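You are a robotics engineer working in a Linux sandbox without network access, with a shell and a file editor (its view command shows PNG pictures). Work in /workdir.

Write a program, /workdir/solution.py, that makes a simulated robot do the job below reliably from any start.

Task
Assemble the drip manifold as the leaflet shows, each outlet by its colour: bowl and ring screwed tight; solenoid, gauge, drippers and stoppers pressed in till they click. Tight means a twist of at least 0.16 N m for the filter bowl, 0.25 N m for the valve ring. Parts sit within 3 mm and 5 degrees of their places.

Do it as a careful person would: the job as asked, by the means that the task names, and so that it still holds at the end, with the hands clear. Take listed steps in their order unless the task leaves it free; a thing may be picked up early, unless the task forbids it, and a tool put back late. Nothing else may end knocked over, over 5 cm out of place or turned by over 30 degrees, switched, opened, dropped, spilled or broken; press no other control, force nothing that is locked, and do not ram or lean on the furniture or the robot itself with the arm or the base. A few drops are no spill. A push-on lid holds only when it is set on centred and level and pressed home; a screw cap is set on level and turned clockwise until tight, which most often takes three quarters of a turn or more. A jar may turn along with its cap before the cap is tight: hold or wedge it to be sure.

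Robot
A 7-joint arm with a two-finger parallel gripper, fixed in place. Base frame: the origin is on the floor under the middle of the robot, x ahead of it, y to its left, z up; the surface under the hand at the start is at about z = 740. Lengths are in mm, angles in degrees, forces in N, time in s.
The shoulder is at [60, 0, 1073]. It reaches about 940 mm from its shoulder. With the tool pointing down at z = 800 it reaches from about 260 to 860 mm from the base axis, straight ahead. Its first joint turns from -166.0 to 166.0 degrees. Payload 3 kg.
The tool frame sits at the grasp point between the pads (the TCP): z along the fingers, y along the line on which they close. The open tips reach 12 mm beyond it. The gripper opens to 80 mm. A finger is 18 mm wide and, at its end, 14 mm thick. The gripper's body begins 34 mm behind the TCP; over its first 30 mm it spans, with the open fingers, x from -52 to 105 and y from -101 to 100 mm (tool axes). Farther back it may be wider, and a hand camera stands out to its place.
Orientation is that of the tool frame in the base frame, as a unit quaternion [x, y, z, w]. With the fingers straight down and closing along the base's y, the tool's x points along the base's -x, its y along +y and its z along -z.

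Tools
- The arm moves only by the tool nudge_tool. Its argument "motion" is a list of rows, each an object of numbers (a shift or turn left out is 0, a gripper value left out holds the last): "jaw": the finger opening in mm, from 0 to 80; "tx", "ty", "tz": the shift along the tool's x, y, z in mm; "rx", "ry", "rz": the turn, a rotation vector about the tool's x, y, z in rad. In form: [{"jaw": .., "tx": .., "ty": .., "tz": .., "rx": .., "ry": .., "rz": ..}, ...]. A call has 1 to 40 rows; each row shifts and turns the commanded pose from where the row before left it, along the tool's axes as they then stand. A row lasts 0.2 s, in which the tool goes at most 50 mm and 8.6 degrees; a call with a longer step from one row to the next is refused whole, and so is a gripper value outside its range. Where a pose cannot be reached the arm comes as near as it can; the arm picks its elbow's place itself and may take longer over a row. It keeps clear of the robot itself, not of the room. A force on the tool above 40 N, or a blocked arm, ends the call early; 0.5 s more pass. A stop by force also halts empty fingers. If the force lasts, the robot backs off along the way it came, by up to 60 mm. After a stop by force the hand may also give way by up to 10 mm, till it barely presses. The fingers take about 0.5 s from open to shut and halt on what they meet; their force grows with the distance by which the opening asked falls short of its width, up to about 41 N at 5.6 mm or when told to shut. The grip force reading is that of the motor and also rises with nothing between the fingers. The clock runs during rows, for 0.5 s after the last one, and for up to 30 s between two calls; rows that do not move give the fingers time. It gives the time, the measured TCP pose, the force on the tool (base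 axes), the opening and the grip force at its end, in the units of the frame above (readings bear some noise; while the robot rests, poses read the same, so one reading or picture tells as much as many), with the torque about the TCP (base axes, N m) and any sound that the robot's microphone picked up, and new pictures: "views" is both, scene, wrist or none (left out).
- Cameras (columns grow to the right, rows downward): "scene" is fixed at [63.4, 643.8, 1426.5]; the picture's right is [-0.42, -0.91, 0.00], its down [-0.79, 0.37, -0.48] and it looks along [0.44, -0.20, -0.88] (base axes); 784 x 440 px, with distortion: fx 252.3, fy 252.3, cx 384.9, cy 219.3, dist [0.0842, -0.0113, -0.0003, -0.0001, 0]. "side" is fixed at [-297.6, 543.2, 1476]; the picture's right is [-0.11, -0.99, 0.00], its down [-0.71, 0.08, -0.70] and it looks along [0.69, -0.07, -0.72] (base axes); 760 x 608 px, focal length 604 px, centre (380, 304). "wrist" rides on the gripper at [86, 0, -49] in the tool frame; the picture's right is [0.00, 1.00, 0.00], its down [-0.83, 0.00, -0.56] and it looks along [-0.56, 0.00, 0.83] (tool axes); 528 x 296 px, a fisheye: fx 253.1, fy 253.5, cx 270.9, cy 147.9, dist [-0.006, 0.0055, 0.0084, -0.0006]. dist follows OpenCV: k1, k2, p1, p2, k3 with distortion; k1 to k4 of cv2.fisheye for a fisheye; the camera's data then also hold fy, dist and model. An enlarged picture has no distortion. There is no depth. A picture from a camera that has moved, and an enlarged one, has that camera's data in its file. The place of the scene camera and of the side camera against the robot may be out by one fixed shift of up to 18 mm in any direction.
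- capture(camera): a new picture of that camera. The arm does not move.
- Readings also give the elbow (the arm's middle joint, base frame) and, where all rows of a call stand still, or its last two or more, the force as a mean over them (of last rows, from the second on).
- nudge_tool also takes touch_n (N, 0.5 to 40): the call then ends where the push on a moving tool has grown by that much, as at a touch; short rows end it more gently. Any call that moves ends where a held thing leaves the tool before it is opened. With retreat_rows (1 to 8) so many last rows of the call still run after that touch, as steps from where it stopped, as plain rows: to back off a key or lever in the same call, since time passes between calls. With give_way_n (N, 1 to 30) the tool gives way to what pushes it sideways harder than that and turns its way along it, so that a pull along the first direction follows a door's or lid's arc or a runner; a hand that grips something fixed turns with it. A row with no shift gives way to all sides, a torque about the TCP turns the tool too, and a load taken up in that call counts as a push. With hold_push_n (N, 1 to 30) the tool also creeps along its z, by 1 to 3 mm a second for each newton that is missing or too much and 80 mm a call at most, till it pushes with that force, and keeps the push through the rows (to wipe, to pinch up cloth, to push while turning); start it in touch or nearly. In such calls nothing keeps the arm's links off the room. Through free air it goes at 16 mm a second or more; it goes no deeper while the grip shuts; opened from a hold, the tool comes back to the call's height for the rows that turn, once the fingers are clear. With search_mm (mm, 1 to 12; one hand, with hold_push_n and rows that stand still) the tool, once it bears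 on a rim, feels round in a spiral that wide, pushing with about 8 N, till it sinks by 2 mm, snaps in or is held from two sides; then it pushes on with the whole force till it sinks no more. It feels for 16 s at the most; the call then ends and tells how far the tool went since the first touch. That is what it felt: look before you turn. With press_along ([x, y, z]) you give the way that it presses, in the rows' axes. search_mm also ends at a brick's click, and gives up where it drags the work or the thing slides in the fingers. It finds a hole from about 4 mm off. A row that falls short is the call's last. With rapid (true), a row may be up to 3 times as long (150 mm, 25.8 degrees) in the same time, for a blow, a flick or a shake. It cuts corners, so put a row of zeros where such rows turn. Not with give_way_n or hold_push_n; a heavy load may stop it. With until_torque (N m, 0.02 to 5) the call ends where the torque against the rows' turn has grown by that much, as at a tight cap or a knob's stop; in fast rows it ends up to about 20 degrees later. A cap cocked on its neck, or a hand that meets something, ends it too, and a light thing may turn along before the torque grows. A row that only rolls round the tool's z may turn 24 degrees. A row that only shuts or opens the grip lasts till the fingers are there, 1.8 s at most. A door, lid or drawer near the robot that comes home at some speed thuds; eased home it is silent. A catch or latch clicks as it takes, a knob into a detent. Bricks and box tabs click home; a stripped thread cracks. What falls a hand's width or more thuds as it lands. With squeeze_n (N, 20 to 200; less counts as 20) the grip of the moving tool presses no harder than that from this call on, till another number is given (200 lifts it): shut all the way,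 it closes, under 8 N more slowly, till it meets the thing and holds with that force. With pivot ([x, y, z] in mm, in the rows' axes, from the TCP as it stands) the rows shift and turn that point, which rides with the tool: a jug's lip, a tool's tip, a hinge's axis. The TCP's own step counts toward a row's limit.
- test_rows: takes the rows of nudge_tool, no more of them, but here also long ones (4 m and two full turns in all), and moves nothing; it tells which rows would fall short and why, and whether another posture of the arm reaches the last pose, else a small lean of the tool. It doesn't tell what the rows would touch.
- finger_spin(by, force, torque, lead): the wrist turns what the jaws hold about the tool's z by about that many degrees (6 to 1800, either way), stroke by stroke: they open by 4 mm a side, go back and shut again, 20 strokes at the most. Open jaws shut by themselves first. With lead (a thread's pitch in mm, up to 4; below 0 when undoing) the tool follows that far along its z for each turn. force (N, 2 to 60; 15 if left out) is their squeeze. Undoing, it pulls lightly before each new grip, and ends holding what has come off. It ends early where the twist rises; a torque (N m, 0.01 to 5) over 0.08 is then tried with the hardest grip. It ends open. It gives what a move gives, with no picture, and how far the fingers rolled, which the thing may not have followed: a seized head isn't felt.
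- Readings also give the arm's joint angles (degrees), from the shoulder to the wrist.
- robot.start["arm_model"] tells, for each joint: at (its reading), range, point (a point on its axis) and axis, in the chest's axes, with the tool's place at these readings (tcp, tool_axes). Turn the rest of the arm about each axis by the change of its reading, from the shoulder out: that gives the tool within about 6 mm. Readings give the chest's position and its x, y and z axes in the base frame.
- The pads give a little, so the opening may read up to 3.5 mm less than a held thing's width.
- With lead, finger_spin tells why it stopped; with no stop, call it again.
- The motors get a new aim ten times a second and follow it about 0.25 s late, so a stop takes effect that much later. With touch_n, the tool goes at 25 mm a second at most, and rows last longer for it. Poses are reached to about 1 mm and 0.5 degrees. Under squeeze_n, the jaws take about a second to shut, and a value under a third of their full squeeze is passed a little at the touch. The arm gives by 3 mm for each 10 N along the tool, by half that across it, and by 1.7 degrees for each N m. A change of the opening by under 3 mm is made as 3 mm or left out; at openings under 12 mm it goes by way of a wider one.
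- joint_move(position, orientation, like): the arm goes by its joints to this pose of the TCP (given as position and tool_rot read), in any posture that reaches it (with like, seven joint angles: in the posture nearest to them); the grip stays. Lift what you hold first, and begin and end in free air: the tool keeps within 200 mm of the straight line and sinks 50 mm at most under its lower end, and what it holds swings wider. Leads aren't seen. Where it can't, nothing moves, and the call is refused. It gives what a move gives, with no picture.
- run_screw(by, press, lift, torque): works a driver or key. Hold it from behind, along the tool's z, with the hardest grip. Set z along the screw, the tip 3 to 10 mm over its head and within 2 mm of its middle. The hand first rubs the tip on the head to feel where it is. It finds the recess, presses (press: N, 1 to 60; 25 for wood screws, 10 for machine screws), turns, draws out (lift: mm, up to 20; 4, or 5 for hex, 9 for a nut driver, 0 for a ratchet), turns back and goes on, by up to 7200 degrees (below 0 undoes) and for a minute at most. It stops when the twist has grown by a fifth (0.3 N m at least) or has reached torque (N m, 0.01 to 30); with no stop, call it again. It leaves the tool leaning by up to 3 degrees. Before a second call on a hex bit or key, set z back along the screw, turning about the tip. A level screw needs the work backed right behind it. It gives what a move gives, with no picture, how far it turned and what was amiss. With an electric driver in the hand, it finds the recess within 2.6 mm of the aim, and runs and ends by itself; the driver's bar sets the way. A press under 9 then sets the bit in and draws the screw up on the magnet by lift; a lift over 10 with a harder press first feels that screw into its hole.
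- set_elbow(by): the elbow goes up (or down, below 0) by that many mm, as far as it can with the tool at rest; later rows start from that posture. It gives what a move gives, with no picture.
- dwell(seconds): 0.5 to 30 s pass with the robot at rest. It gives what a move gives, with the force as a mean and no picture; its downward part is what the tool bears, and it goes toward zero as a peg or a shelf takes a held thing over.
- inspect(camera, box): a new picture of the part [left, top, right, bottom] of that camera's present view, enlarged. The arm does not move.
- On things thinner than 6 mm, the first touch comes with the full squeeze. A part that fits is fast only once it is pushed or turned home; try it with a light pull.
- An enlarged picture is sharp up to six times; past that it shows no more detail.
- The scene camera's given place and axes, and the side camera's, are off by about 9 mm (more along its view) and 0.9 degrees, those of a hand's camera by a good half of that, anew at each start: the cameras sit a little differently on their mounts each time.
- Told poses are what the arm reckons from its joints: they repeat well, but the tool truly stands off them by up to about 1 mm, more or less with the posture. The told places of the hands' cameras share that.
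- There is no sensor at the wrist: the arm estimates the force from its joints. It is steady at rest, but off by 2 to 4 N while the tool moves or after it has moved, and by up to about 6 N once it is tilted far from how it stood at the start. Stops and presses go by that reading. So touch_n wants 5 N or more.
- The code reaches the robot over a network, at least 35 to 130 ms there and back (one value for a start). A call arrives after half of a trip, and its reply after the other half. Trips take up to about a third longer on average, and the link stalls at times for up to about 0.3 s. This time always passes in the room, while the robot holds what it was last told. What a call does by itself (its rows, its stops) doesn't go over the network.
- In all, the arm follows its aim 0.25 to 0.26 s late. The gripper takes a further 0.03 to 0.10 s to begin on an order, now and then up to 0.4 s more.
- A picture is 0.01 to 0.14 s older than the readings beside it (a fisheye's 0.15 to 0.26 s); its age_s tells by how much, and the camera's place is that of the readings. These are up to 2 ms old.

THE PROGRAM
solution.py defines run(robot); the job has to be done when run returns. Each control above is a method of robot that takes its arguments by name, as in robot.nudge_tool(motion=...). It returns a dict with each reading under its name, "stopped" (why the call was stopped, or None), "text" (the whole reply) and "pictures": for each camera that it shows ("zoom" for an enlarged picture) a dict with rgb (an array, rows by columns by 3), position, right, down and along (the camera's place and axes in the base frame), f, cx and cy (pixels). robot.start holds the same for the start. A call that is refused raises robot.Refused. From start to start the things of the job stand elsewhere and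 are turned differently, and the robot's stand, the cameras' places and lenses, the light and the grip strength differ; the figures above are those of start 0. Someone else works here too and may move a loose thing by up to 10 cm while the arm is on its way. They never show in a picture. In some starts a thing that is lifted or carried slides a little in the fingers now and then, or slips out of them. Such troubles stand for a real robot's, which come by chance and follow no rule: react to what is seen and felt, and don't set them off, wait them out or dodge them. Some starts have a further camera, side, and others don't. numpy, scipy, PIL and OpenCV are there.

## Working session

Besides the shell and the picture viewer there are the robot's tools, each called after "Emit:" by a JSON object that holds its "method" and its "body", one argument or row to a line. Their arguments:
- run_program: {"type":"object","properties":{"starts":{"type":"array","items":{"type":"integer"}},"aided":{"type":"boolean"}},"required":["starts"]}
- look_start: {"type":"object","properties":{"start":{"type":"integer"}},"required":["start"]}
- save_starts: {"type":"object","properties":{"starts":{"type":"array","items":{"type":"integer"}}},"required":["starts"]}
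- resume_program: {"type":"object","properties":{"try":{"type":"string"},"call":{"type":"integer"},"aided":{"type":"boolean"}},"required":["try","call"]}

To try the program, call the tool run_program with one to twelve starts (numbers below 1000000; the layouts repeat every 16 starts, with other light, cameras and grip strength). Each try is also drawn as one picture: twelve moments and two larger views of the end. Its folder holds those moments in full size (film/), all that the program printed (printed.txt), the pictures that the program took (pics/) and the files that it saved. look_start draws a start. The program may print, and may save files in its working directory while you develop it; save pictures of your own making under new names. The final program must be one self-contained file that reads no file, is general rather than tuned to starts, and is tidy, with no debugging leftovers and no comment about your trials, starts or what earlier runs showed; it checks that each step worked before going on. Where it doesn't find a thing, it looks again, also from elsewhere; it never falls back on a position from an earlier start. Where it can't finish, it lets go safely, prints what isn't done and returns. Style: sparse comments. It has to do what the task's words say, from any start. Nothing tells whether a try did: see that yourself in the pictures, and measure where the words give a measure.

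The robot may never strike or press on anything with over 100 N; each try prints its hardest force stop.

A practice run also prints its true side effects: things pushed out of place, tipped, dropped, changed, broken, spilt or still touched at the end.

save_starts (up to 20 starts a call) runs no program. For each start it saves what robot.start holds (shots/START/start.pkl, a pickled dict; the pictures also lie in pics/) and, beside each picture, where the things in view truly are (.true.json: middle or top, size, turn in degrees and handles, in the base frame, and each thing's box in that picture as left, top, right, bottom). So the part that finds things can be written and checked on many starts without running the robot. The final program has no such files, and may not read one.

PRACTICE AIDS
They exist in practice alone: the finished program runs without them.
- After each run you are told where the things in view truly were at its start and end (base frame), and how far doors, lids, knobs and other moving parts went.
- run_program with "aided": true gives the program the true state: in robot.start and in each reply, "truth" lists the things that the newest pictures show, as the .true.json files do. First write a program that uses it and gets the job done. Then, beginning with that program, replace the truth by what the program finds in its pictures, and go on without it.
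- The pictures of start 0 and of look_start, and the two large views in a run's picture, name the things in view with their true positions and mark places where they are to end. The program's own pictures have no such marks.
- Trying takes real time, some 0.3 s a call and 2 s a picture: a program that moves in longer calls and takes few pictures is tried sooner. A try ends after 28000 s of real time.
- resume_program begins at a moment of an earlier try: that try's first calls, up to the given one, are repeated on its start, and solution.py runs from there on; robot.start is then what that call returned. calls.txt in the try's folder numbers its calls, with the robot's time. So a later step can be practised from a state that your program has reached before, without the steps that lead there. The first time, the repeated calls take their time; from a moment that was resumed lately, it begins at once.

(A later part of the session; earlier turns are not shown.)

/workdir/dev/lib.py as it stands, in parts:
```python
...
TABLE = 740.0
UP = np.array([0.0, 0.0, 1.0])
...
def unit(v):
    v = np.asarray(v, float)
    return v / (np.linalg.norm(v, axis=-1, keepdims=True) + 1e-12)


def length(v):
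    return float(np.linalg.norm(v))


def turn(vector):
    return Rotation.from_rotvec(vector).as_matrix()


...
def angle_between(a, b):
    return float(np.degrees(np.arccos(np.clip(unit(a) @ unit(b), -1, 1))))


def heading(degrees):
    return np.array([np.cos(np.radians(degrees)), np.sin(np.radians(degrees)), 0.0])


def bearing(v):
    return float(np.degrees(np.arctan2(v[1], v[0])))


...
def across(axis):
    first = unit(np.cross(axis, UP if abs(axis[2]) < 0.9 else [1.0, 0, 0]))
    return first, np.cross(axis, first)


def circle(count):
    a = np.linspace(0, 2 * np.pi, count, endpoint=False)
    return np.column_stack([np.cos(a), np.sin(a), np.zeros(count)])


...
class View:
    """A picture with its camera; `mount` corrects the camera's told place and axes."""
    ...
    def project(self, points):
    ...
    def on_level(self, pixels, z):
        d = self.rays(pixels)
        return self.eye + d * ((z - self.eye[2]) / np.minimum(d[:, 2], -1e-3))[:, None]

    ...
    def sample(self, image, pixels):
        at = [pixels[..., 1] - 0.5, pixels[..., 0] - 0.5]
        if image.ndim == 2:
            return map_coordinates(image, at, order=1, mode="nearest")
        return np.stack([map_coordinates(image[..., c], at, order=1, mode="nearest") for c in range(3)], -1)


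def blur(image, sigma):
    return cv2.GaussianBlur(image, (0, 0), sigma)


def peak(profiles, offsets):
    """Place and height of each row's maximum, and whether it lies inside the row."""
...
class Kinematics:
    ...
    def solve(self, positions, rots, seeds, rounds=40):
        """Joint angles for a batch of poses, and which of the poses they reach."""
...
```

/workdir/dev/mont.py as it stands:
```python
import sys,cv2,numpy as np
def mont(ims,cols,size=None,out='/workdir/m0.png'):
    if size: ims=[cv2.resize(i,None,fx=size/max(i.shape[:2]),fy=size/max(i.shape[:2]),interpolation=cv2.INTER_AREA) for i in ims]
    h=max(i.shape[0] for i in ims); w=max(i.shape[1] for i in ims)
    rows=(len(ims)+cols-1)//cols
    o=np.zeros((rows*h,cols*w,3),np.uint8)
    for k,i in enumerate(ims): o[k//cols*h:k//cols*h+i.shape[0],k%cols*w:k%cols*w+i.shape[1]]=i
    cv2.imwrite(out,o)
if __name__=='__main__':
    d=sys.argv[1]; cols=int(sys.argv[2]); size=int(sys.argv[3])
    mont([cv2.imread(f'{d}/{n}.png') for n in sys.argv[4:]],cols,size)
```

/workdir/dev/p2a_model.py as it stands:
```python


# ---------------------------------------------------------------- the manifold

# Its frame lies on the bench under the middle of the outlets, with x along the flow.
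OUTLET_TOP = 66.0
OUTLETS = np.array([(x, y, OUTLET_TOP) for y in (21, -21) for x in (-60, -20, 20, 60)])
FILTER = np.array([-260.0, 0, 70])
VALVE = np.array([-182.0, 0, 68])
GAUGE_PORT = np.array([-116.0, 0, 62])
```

View /workdir/m0.png

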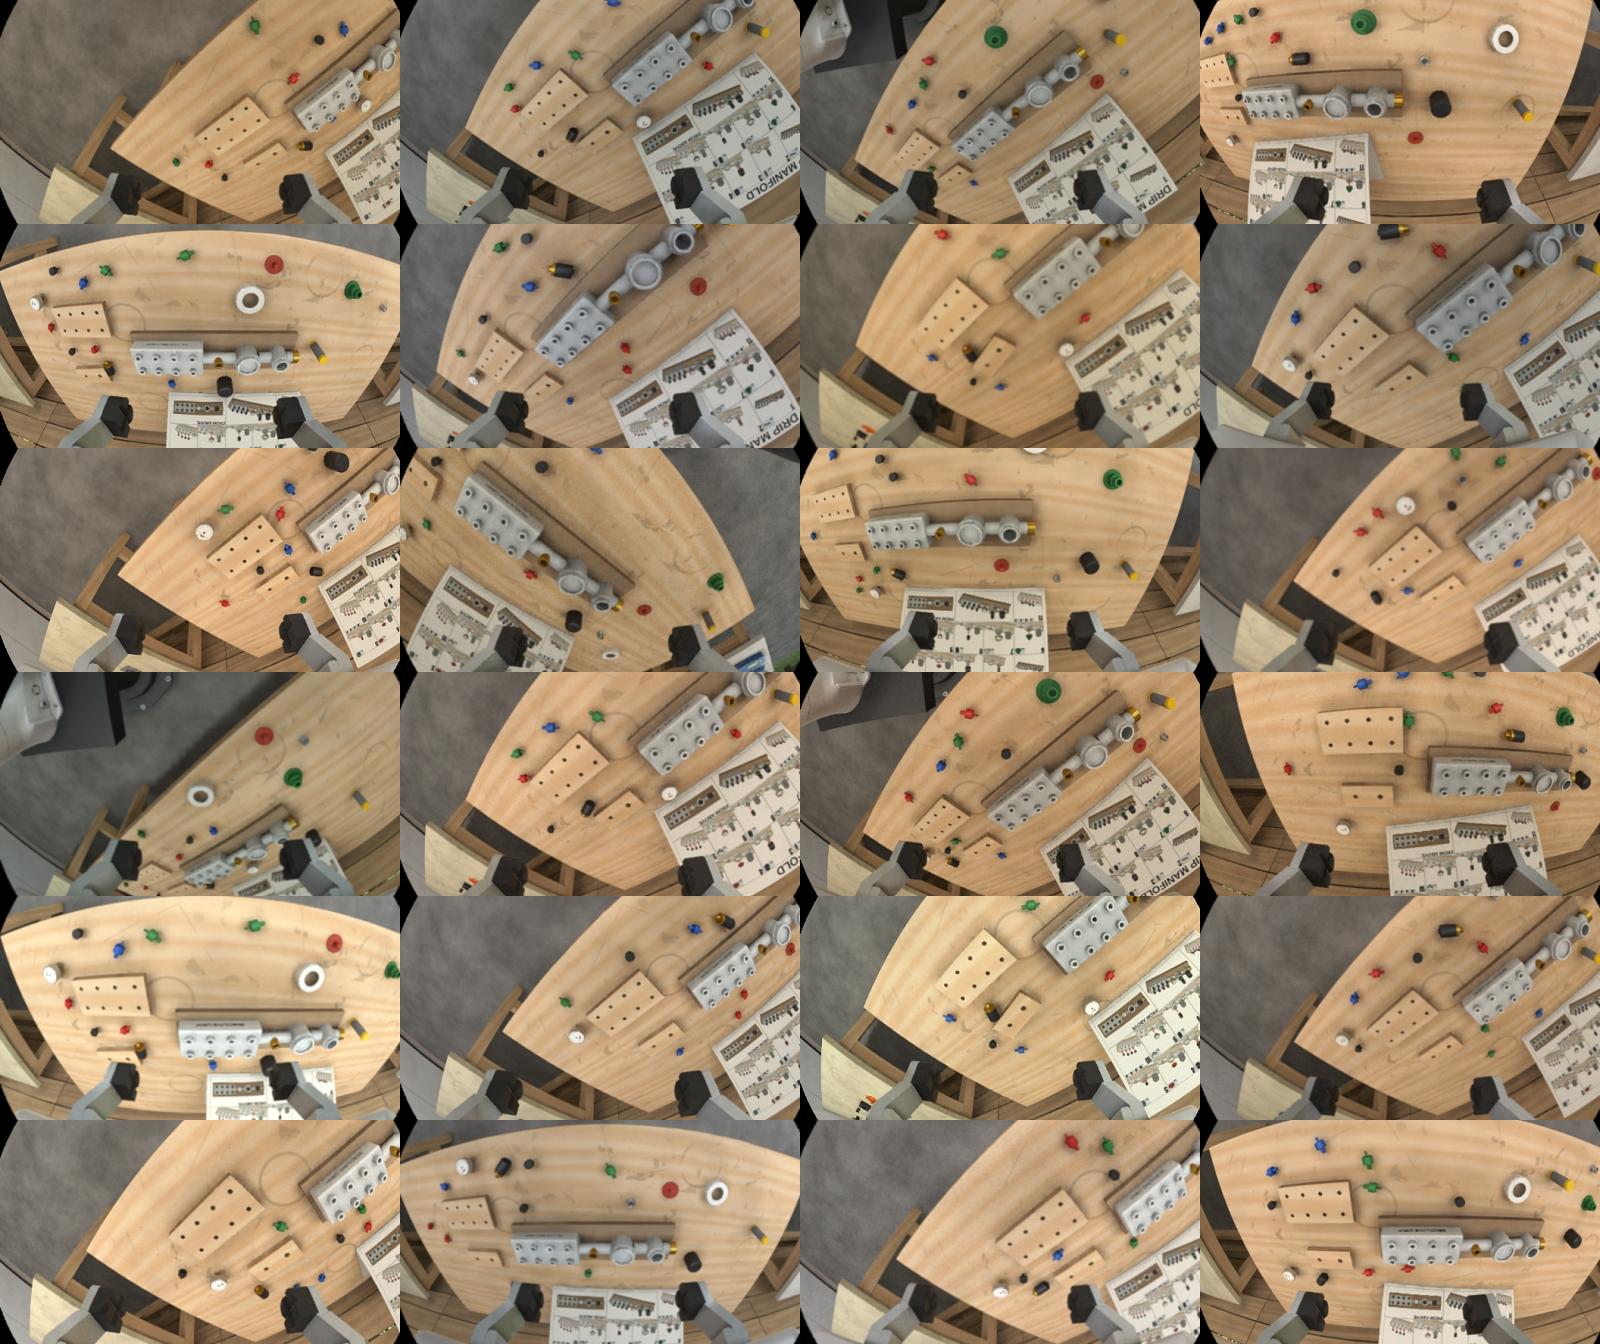

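```bash
cd /workdir/dev && cat > p2b_parts.py <<'EOF'


# ---------------------------------------------------------------- the parts

@dataclass(eq=False)
class Kind:
    """A turned part. `bands` are (radius, height, colour up to the next band), from its foot up."""
    name: str
    bands: list
    rests: tuple
    marks: tuple = ()

    def __post_init__(self):
        self.profile = np.array([band[:2] for band in self.bands], float)
        self.colours = [band[2] if len(band) > 2 else None for band in self.bands]
        self.radius, self.height = self.profile.max(0)
        self.palette = {colour for colour in self.colours if colour}


def dripper(colour):
    outline = [(3, 0), (4, 1), (4, 11), (9, 11), (10, 12), (10, 24), (8, 26), (2, 26), (2, 31), (2.8, 31), (1.8, 36)]
    return Kind(colour + " dripper", [(r, h, colour) for r, h in outline], (90, 0))


def plain(name, colour, outline, rests, marks=()):
    return Kind(name, [(r, h, colour) for r, h in outline], rests, marks)


SCREEN = Kind("filter screen", [(11, 0, "yellow"), (12, 1, "yellow"), (12, 8), (11.6, 8, "grey"), (11.6, 61.5),
                                (12, 61.5, "yellow"), (12, 69, "yellow"), (11, 70)], (0, 90))
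BOWL = plain("filter bowl", "black", [(21.5, 0), (21.5, 40), (21, 40), (21, 43), (17, 47)], (0, 90))
DIAPHRAGM = plain("diaphragm", "red", [(20, 0), (20, 3), (6, 3), (6, 17), (5, 18)], (0, 135))
SPRING = plain("spring", "grey", [(7.8, 0), (8.7, 0.9), (8.7, 17.1), (7.8, 18)], (0, 90), ((6.6, 18, None),))
BONNET = plain("bonnet", "green", [(24.3, 0), (24.3, 2.4), (23.7, 3), (16, 3), (16, 20), (14, 22), (11, 22),
                                   (11, 31.3), (10.3, 32)], (0, 115, 180))
RING = plain("valve ring", "white", [(29.8, 0), (29.8, 14.5), (29.3, 14.5), (29.3, 17.2), (28.5, 18)], (0, 90),
             ((16.8, 17, "hole"),))
SOLENOID = Kind("solenoid", [(5, 0, "yellow"), (6, 1, "yellow"), (6, 9), (13, 9, "yellow"), (13, 15),
                             (13.5, 15, "black"), (13.5, 45, "black"), (11.5, 47), (5, 47, "black"), (5, 50)], (90, 0))
GAUGE = Kind("gauge", [(4, 0, "yellow"), (5, 1, "yellow"), (5, 17), (19, 17, "steel"), (20, 18, "steel"),
                       (20, 33.5, "grey"), (18.6, 35)], (0, 47, 90, 180), ((17.8, 35.3, "white"),))
STOPPER = plain("black stopper", "black", [(3, 0), (4, 1), (4, 11), (9, 11), (10, 12), (10, 22), (8.5, 23.5)],
                (0, 90, 61, 180))
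FITTINGS = {"red": dripper("red"), "green": dripper("green"), "blue": dripper("blue"), "black": STOPPER}
KINDS = [SCREEN, BOWL, DIAPHRAGM, SPRING, BONNET, RING, SOLENOID, GAUGE, *FITTINGS.values()]


@dataclass(eq=False)
class Part:
    kind: Kind
    foot: np.ndarray
    axis: np.ndarray
    score: float = 0.0

    @classmethod
    def resting(cls, kind, middle, tilt, yaw, floor=TABLE):
        t = np.radians(tilt)
        axis = np.cos(t) * UP + np.sin(t) * heading(yaw)
        foot = np.array([middle[0], middle[1], 0.0]) - axis * kind.height / 2
        foot[2] = floor - (kind.profile @ [-np.sin(t), np.cos(t)]).min()
        return cls(kind, foot, axis)

    def at(self, height):
        return self.foot + height * self.axis

    @property
    def middle(self):
        return self.at(self.kind.height / 2)

    @property
    def tilt(self):
        return angle_between(self.axis, UP)

    def moved(self, shift, rot=np.eye(3), pivot=np.zeros(3)):
        return Part(self.kind, pivot + shift + rot @ (self.foot - pivot), rot @ self.axis, self.score)

    def rings(self, profile, count):
        around = circle(count)[:, :2] @ np.array(across(self.axis))
        return self.foot + profile[:, None, 1:] * self.axis + profile[:, None, :1] * around

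    def skin(self, spacing=4.0):
        closed = np.vstack([[0, 0], self.kind.profile, [0, self.kind.height]])
        dense = np.vstack([np.linspace(a, b, int(length(b - a) / spacing) + 2)[1:] for a, b in zip(closed, closed[1:])])
        return np.vstack([self.rings(row[None], max(1, int(np.ceil(2 * np.pi * row[0] / spacing))))[0] for row in dense])
EOF
cat > p4b_parts.py <<'EOF'


# ---------------------------------------------------------------- seeing the parts

def ramp(value, low, high):
    return np.clip((value - low) / (high - low), 0, 1)


def colour_maps(view, wood_light=None):
    """How much each pixel of a white-balanced view looks like each colour of the parts."""
    image = blur(view.image, 0.6) + 3
    light = image.mean(2)
    red, blue = np.log(image[..., 0] / image[..., 1]), np.log(image[..., 2] / image[..., 1])
    warm = red - blue
    if wood_light is None:
        wood = ((np.abs(red - 0.24) < 0.14) & (np.abs(blue + 0.3) < 0.17) & (light > 45)).astype(np.float32)
        small = cv2.resize(np.dstack([wood * light, wood]), None, fx=0.125, fy=0.125, interpolation=cv2.INTER_AREA)
        sums = blur(small, 4) + 0.02 * small.mean((0, 1)) + [1e-2, 1e-4]
        wood_light = cv2.resize(sums[..., 0] / sums[..., 1], light.shape[::-1])
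    shade = light / wood_light
    maps = {"red": ramp(red, 0.45, 0.75) * ramp(blue, -0.75, -0.5),
            "green": ramp(-red, 0.0, 0.3) * ramp(-blue, -0.1, 0.1),
            "blue": ramp(blue, 0.1, 0.4) * ramp(-warm, 0.3, 0.6),
            "yellow": ramp(-blue, 0.62, 0.92) * ramp(-red, -0.8, -0.6) * ramp(red, -0.15, 0) * ramp(shade, 0.12, 0.2)}
    dull = 1 - np.maximum.reduce(list(maps.values()))
    cool = ramp(-warm, -0.42, -0.22)
    maps["black"] = dull * ramp(-shade, -0.34 - 0.3 * cool, -0.2 - 0.3 * cool)
    maps["grey"] = dull * cool * ramp(shade, 0.25, 0.4)
    maps["white"] = dull * ramp(-warm, -0.46, -0.28) * ramp(shade, 0.75, 1.0)
    maps["hole"] = 1 - maps["white"]
    return maps


def fill(canvas, pixels, value):
    hull = cv2.convexHull(np.round((np.clip(pixels.reshape(-1, 2), -4e3, 4e3) - 0.5) * 8).astype(np.int32))
    cv2.fillConvexPoly(canvas, hull, value, cv2.LINE_8, 3)


def paint(view, part, shape, corner=(0, 0), zoom=1.0):
    """The part's picture as band numbers counted from 1, with the colours of these numbers."""
    kind = part.kind
    pixels = (view.project(part.rings(kind.profile, 20)) - corner) * zoom
    heights = kind.profile[:, 1]
    eye = (view.eye - part.foot) @ part.axis
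    canvas = np.zeros(shape, np.uint8)
    for i in sorted(np.flatnonzero(np.diff(heights) > 0), key=lambda i: -abs(heights[i:i + 2].mean() - eye)):
        fill(canvas, pixels[i:i + 2], int(i) + 1)
    colours = [None] + kind.colours
    for radius, height, colour in kind.marks:
        if eye > height:
            fill(canvas, (view.project(part.rings(np.array([[radius, height]]), 20)) - corner) * zoom, len(colours))
            colours.append(colour)
    return canvas, colours


class Patch:
    """A cut-out of a view's colour maps, to compare with painted parts."""

    def __init__(self, view, maps, point, radius, hidden, cells=56):
        self.view = view
        middle = view.project(point)
        rim = view.project(point + radius * circle(8)[:, :2] @ np.array(across(unit(point - view.eye))))
        half = np.abs(rim - middle).max()
        self.corner, self.zoom, self.shape = middle - half, cells / (2 * half), (cells, cells)
        steps = (np.arange(cells) + 0.5) / self.zoom
        self.pixels = (self.corner + np.dstack(np.meshgrid(steps, steps))).astype(np.float32)
        self.source, self.maps = maps, {}
        self.seen = self.cut(1 - hidden.astype(np.float32)) > 0.5

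    def cut(self, image):
        return cv2.remap(image, self.pixels - 0.5, None, cv2.INTER_LINEAR)

    def colour(self, name):
        if name not in self.maps:
            self.maps[name] = self.cut(self.source[name].astype(np.float32)) * self.seen
        return self.maps[name]

    def any_of(self, kind):
        return np.maximum.reduce([self.colour(c) for c in kind.palette - {"steel"}])

    def agreement(self, part):
        """Overlap of the painted part with its colours, from 0 to 1."""
        canvas, colours = paint(self.view, part, self.shape, self.corner, self.zoom)
        body = canvas > 0
        hits, sizes = {}, {}
        for number in np.unique(canvas[body]):
            name = colours[number]
            if name not in (None, "steel"):
                band = (canvas == number) & self.seen
                hits[name] = hits.get(name, 0) + self.colour(name)[band].sum()
                sizes[name] = sizes.get(name, 0) + band.sum()
        size = sum(sizes.values())
        if size < 12:
            return 0.0
        halo = cv2.dilate(body.astype(np.uint8), np.ones((11, 11), np.uint8)).astype(bool) & ~body
        weakest = min(hits[c] / sizes[c] for c in sizes if sizes[c] > 0.1 * size)
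        return float(sum(hits.values()) / (size + self.any_of(part.kind)[halo].sum()) * min(1, 0.4 + weakest))


def recognise(view, maps, hidden, pixel, kind, floor=TABLE, rests=None):
    """The resting pose of `kind` that best explains the spot at `pixel`."""
    best = None
    for rank, tilt in enumerate(kind.rests if rests is None else rests):
        level = Part.resting(kind, np.zeros(2), tilt, 0, floor).middle[2]
        middle = view.on_level(pixel, level)[0]
        patch = Patch(view, maps, middle, np.hypot(kind.radius, kind.height / 2) * 1.35 + 4, hidden)

        def scored(x):
            part = Part.resting(kind, x[:2], tilt, x[2], floor)
            part.score = patch.agreement(part) * (1 - 0.04 * rank)
            return part

        def centred(yaw):
            canvas, colours = paint(view, Part.resting(kind, middle, tilt, yaw, floor), patch.shape,
                                    patch.corner, patch.zoom)
            shown = np.isin(canvas, [n for n, c in enumerate(colours) if n and c != "steel"])
            return np.r_[(2 * middle - view.on_level(patch.pixels[shown].mean(0), level)[0])[:2], yaw]

        standing = tilt in (0, 180)
        starts = [centred(yaw) for yaw in ([0] if standing else range(0, 360, 24))]
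        for x in sorted(starts, key=lambda x: -scored(x).score)[:3]:
            part = scored(x)
            for step in (2.0, 1.0, 0.5):
                if part.score < 0.3:
                    break
                for d in np.kron(np.diag([1, 1, 4])[:2 if standing else 3], [[1], [-1]]).tolist() * 2:
                    other = scored(x + step * np.array(d))
                    if other.score > part.score:
                        x, part = x + step * np.array(d), other
            if best is None or part.score > best.score:
                best = part
    return best


def spots(view, maps, hidden, kind):
    """Middles of the patches of colour that are about as large as `kind`."""
    mask = ((np.maximum.reduce([maps[c] for c in kind.palette - {"steel"}]) > 0.45) & ~hidden).astype(np.uint8)
    near = max(1, int(view.scale(view.on_level(view.centre, TABLE)[0])))
    mask = cv2.morphologyEx(mask, cv2.MORPH_CLOSE, np.ones((2 * near + 1,) * 2, np.uint8))
    small, large = sorted([np.pi * kind.radius ** 2, 1.4 * kind.radius * kind.height])
    found = []
    for outline in cv2.findContours(mask, cv2.RETR_EXTERNAL, cv2.CHAIN_APPROX_NONE)[0]:
        m = cv2.moments(outline)
        if m["m00"] > 8:
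            pixel = np.array([m["m10"], m["m01"]]) / m["m00"] + 0.5
            area = (m["m00"] + len(outline) / 2) / view.scale(view.on_level(pixel, TABLE + 15)[0]) ** 2
            if 0.5 * small < area < 2.4 * large:
                found.append(pixel)
    return found


def contour(view, part, hidden):
    """Points on the part's visible outline, with outward directions and the colour inside."""
    kind = part.kind
    eye = view.eye - part.foot
    level = eye @ part.axis
    away = length(eye - level * part.axis)
    front = unit(eye - level * part.axis) if away > 1e-6 else across(part.axis)[0]
    plane = np.array([front, np.cross(part.axis, front)])
    closed = np.vstack([[0, 0], kind.profile, [0, kind.height]])
    normals = unit(np.diff(closed, axis=0)[:, ::-1] * [1, -1])
    colours = [None] + kind.colours[:-1] + [None]
    points, outs, inside, outer = [], [], [], []

    def add(r, h, radial, out, colour, on_outline=True):
        points.append(part.foot + np.reshape(h, (-1, 1)) * part.axis + np.reshape(r, (-1, 1)) * radial)
        outs.append(np.broadcast_to(out, points[-1].shape))
        inside.extend([colour] * len(points[-1]))
        outer.extend([on_outline] * len(points[-1]))

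    def rim(r, h, cosines, radial, hint, colour, on_outline=True):
        ray = part.foot + h * part.axis + r * radial - view.eye
        out = unit(np.cross(ray, np.cross(part.axis, radial)))
        out *= np.sign(np.sum(out * (hint[0] * radial + hint[1] * part.axis), 1))[:, None]
        add(r, h, radial, out, colour, on_outline)

    for i, (nr, nh) in enumerate(normals):
        (r0, h0), (r1, h1) = closed[i:i + 2]
        cosine = (r0 - nh * (level - h0) / nr) / max(away, 1e-6) if abs(nr) > 1e-6 else 2
        count = int((h1 - h0) / 1.0)
        if abs(cosine) < 1 and count:
            t = (np.arange(count) + 0.5) / count
            for side in (1, -1):
                radial = np.array([cosine, side * np.sqrt(1 - cosine ** 2)]) @ plane
                add(r0 + t * (r1 - r0), h0 + t * (h1 - h0), radial, nr * radial + nh * part.axis, colours[i])
        if i:
            around = circle(max(8, int(2 * np.pi * r0)))[:, :2]
            facing = [n[0] * (away * around[:, 0] - r0) + n[1] * (level - h0) for n in normals[i - 1:i + 1]]
            edge = around[facing[0] * facing[1] < 0]
            colour = colours[i] if h1 > h0 else colours[i - 1]
            rim(r0, h0, edge[:, 0], edge @ plane, normals[i - 1] + normals[i], colour)
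    for r, h, colour in kind.marks:
        if colour and level > h + 0.35 * away:
            around = circle(int(2 * np.pi * r))[:, :2]
            rim(r, h, around[:, 0], around @ plane, (1, 0), colour, False)
    points, outs, inside, outer = np.vstack(points), np.vstack(outs), np.array(inside), np.array(outer)
    pixels = view.project(points)
    normal = unit(view.project(points + 0.05 * outs) - pixels)
    body = paint(view, part, hidden.shape)[0] > 0
    covered = view.sample(body.astype(np.float32), pixels + (1.5 + 0.35 * view.scale(part.middle)) * normal) > 0.3
    good = view.inside(pixels, 4) & ~(outer & covered) & (view.sample(hidden.astype(np.float32), pixels) < 0.1)
    return points[good], pixels[good], normal[good], inside[good]


def edge_offsets(view, maps, pixels, normal, inside, span, coarse):
    """How far the picture's edges lie outside the model's, in pixels, and which of them count."""
    offsets = np.arange(-span, span + 0.01, 1.0 if coarse else 0.5)
    if coarse:
        width = max(2, int(span / 2))
        longer = np.arange(-width, len(offsets) + width) - span
        steps = np.zeros((len(pixels), len(offsets)))
        kernel = np.r_[np.linspace(0.3, 1, width), 0, -np.linspace(1, 0.3, width)] / (0.65 * width)
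        for name in set(inside) - {"steel"}:
            own = inside == name
            profiles = view.sample(maps[name], pixels[own, None] + longer[:, None] * normal[own, None])
            steps[own] = np.lib.stride_tricks.sliding_window_view(profiles, len(kernel), axis=1) @ kernel
        offset, strength, inner = peak(steps, offsets)
        return offset, inner & (strength > 0.25)
    profiles = view.sample(np.sqrt(blur(view.image, 0.9) + 2), pixels[:, None] + offsets[:, None] * normal[:, None])
    change = np.gradient(profiles, axis=1)
    tint = change - profiles * (change.sum(2) / profiles.sum(2))[..., None]
    offset, strength, inner = peak(np.linalg.norm(change, axis=2) + 2 * np.linalg.norm(tint, axis=2), offsets)
    return offset, inner & (strength > 0.07)


def fit_part(view, maps, hidden, part, basis, spread, pivot, reach=3.0):
    """Fits a pose to the edges. `spread` is how far it may be off: along, and in degrees round, `basis`.

    The result's score is the share of its outline that lies on an edge.
    """
    x = np.zeros(6)
    spread = np.array(spread, float) * np.repeat([1, np.pi / 180], 3)
    scale = view.scale(part.middle)
    fitted = part
    stages = [(reach, True), (reach, True), (max(1.2, reach / 2), True), (1.0, True), (0.6, False), (0.45, False)]
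    for span, coarse in stages:
        points, pixels, normal, inside = contour(view, fitted, hidden)
        if len(points) < 12:
            return Part(part.kind, part.foot, part.axis)
        offset, good = edge_offsets(view, maps, pixels, normal, inside, max(2.0, span * scale), coarse)
        slope = np.stack([np.sum((view.project(points + 0.1 * b) - pixels) * normal, 1) / 0.1 for b in np.eye(3)], 1)
        jac = np.hstack([slope @ basis, np.cross(points - pivot - basis @ x[:3], slope) @ basis])[good] / scale
        misfit, step = offset[good] / scale, np.zeros(6)
        for soft in np.geomspace(span, span / 4, 6):
            weight = 1 / (1 + ((misfit - jac @ step) / soft) ** 2) / (1.0 if coarse else 0.3)
            step = np.linalg.solve(jac.T * weight @ jac + np.diag(spread ** -2), jac.T * weight @ misfit - x / spread ** 2)
        x += step
        fitted = part.moved(basis @ x[:3], turn(basis @ x[3:]), pivot)
    fitted.score = float(np.sum(np.abs(misfit - jac @ step) < 0.3) / len(points))
    return fitted
EOF
cat > t1.py <<'EOF'
from lib import *
import pickle,time
from mont import mont
def draw(v,part,hid=None,col=(255,0,255)):
    im=np.ascontiguousarray((255*(np.clip(v.image,0,255)[:,:,::-1]/255.)**.7).astype(np.uint8))
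    if hid is None: hid=np.zeros(im.shape[:2],bool)
    im[hid]=im[hid]*.7+[60,0,0]
    if part is not None:
        for u,w in contour(v,part,hid)[1]: cv2.circle(im,(int(u*16-8),int(w*16-8)),14,col,-1,cv2.LINE_AA,4)
    return im
if __name__=='__main__':
    P=pickle.load(open('../runs/004_start6/pics.pkl','rb')); mount=np.load('cal6b.npy')[4:10]
    ims=[]
    for n,k,c in [('screen',SCREEN,[666,536]),('dia',DIAPHRAGM,[671,182]),('spring',SPRING,[710,330]),('bonnet',BONNET,[436,433]),('bowl',BOWL,[651,409]),('ring',RING,[368,248]),('red',FITTINGS['red'],[451,122]),('stop',STOPPER,[423,-51]),('sol',SOLENOID,[693,-121]),('gauge',GAUGE,[762,-235]),('green',FITTINGS['green'],[684,-203]),('blue',FITTINGS['blue'],[327,-236])]:
        for j in '01':
            t=time.time(); v=View(P[n+j],mount); m=colour_maps(v); hid=np.zeros(v.image.shape[:2],bool)
            sp=spots(v,m,hid,k)
            if not sp: print(n,j,'no spot'); ims.append(draw(v,None)); continue
            p=max((recognise(v,m,hid,s,k) for s in sp),key=lambda p:p.score); t1=time.time()
            f=fit_part(v,m,hid,p,np.eye(3),[5,5,.2,.3,.3,15],p.middle)
            print(n,j,len(sp),'%.2f'%p.score,(p.middle[:2]-c).round(1),'tilt %.0f'%p.tilt,'| %.2f'%f.score,(f.middle[:2]-c).round(2),'%.1f'%f.foot[2],'%.1f'%bearing(-f.axis),'t %.2f %.2f'%(t1-t,time.time()-t1))
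            ims.append(draw(v,f))
    mont(ims[::2],4,400)
EOF
cat > mk.sh <<'EOF'
cd /workdir/dev; cat p1_core.py p2a_model.py p2b_parts.py p3_arm.py p4a_manifold.py p4b_parts.py > lib.py
EOF
sh mk.sh; python3 t1.py
```

```text
screen 0 1 0.81 [ 1.3 -0.1] tilt 0 | 0.90 [0.99 0.33] 740.1 -122.1 t 0.06 0.01
screen 1 1 0.84 [1.7 1.1] tilt 0 | 0.87 [1.07 0.47] 740.1 -28.3 t 0.03 0.01
dia 0 1 0.94 [ 2.4 -0.5] tilt 0 | 0.90 [ 1.98 -0.33] 740.1 -4.4 t 0.04 0.01
dia 1 1 0.96 [ 0.5 -0.1] tilt 0 | 0.98 [ 0.56 -0.07] 740.0 156.2 t 0.04 0.01
spring 0 1 0.64 [2.6 0.9] tilt 90 | 0.63 [2.91 0.94] 748.7 15.1 t 0.04 0.01
spring 1 1 0.76 [0.6 0.3] tilt 0 | 0.65 [1.39 0.23] 740.0 20.2 t 0.05 0.01
bonnet 0 1 0.95 [ 2.9 -0.1] tilt 0 | 0.78 [1.64 0.01] 740.1 174.1 t 0.06 0.02
bonnet 1 1 0.99 [1.  0.1] tilt 0 | 0.47 [0.56 0.09] 740.0 -124.6 t 0.05 0.02
bowl 0 1 0.84 [2.4 0.4] tilt 0 | 0.50 [2.13 0.14] 740.0 44.2 t 0.04 0.01
bowl 1 1 0.71 [ 1.7 -0.3] tilt 0 | 0.67 [ 0.88 -0.34] 740.1 -160.6 t 0.04 0.02
ring 0 1 0.64 [-17.3  -2.2] tilt 90 | 0.25 [-19.55  -2.49] 769.8 -170.8 t 0.03 0.01
ring 1 1 0.61 [ 0.7 -0.4] tilt 0 | 0.70 [ 0.38 -0.2 ] 740.1 -21.2 t 0.05 0.02
red 0 1 0.91 [-0.  -0.5] tilt 90 | 0.75 [1.19 0.68] 750.0 43.5 t 0.05 0.01
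red 1 1 0.87 [0.6 0.5] tilt 90 | 0.96 [1.06 0.51] 750.0 -137.2 t 0.05 0.02
stop 0 1 0.84 [16.2 -0.4] tilt 90 | 0.41 [16.3  -0.66] 750.0 -4.9 t 0.07 0.01
stop 1 1 0.70 [1.3 0.2] tilt 0 | 0.89 [1.25 0.36] 740.0 -21.7 t 0.07 0.01
sol 0 1 0.67 [ 2.6 -3.2] tilt 90 | 0.69 [ 0.92 -0.15] 753.5 -120.4 t 0.04 0.02
sol 1 1 0.71 [0.8 0.6] tilt 90 | 0.44 [ 0.88 -0.67] 753.5 -122.5 t 0.05 0.02
gauge 0 1 0.81 [ 2.7 -2.9] tilt 0 | 0.59 [ 2.04 -0.8 ] 740.1 -28.0 t 0.09 0.02
gauge 1 1 0.84 [ 1.  -0.5] tilt 0 | 0.75 [ 1.43 -0.74] 740.0 65.1 t 0.08 0.02
green 0 1 0.82 [1.1 1.6] tilt 90 | 1.00 [0.98 0.73] 750.0 135.6 t 0.05 0.02
green 1 1 0.89 [0.7 0.1] tilt 90 | 1.00 [0.68 0.21] 750.0 135.6 t 0.05 0.02
blue 0 1 0.87 [ 2.1 -0.6] tilt 90 | 0.98 [ 1.14 -0.4 ] 749.9 -48.2 t 0.05 0.02
blue 1 1 0.84 [ 1.1 -0.3] tilt 90 | 0.92 [0.7 0.1] 750.0 -48.4 t 0.05 0.02
```

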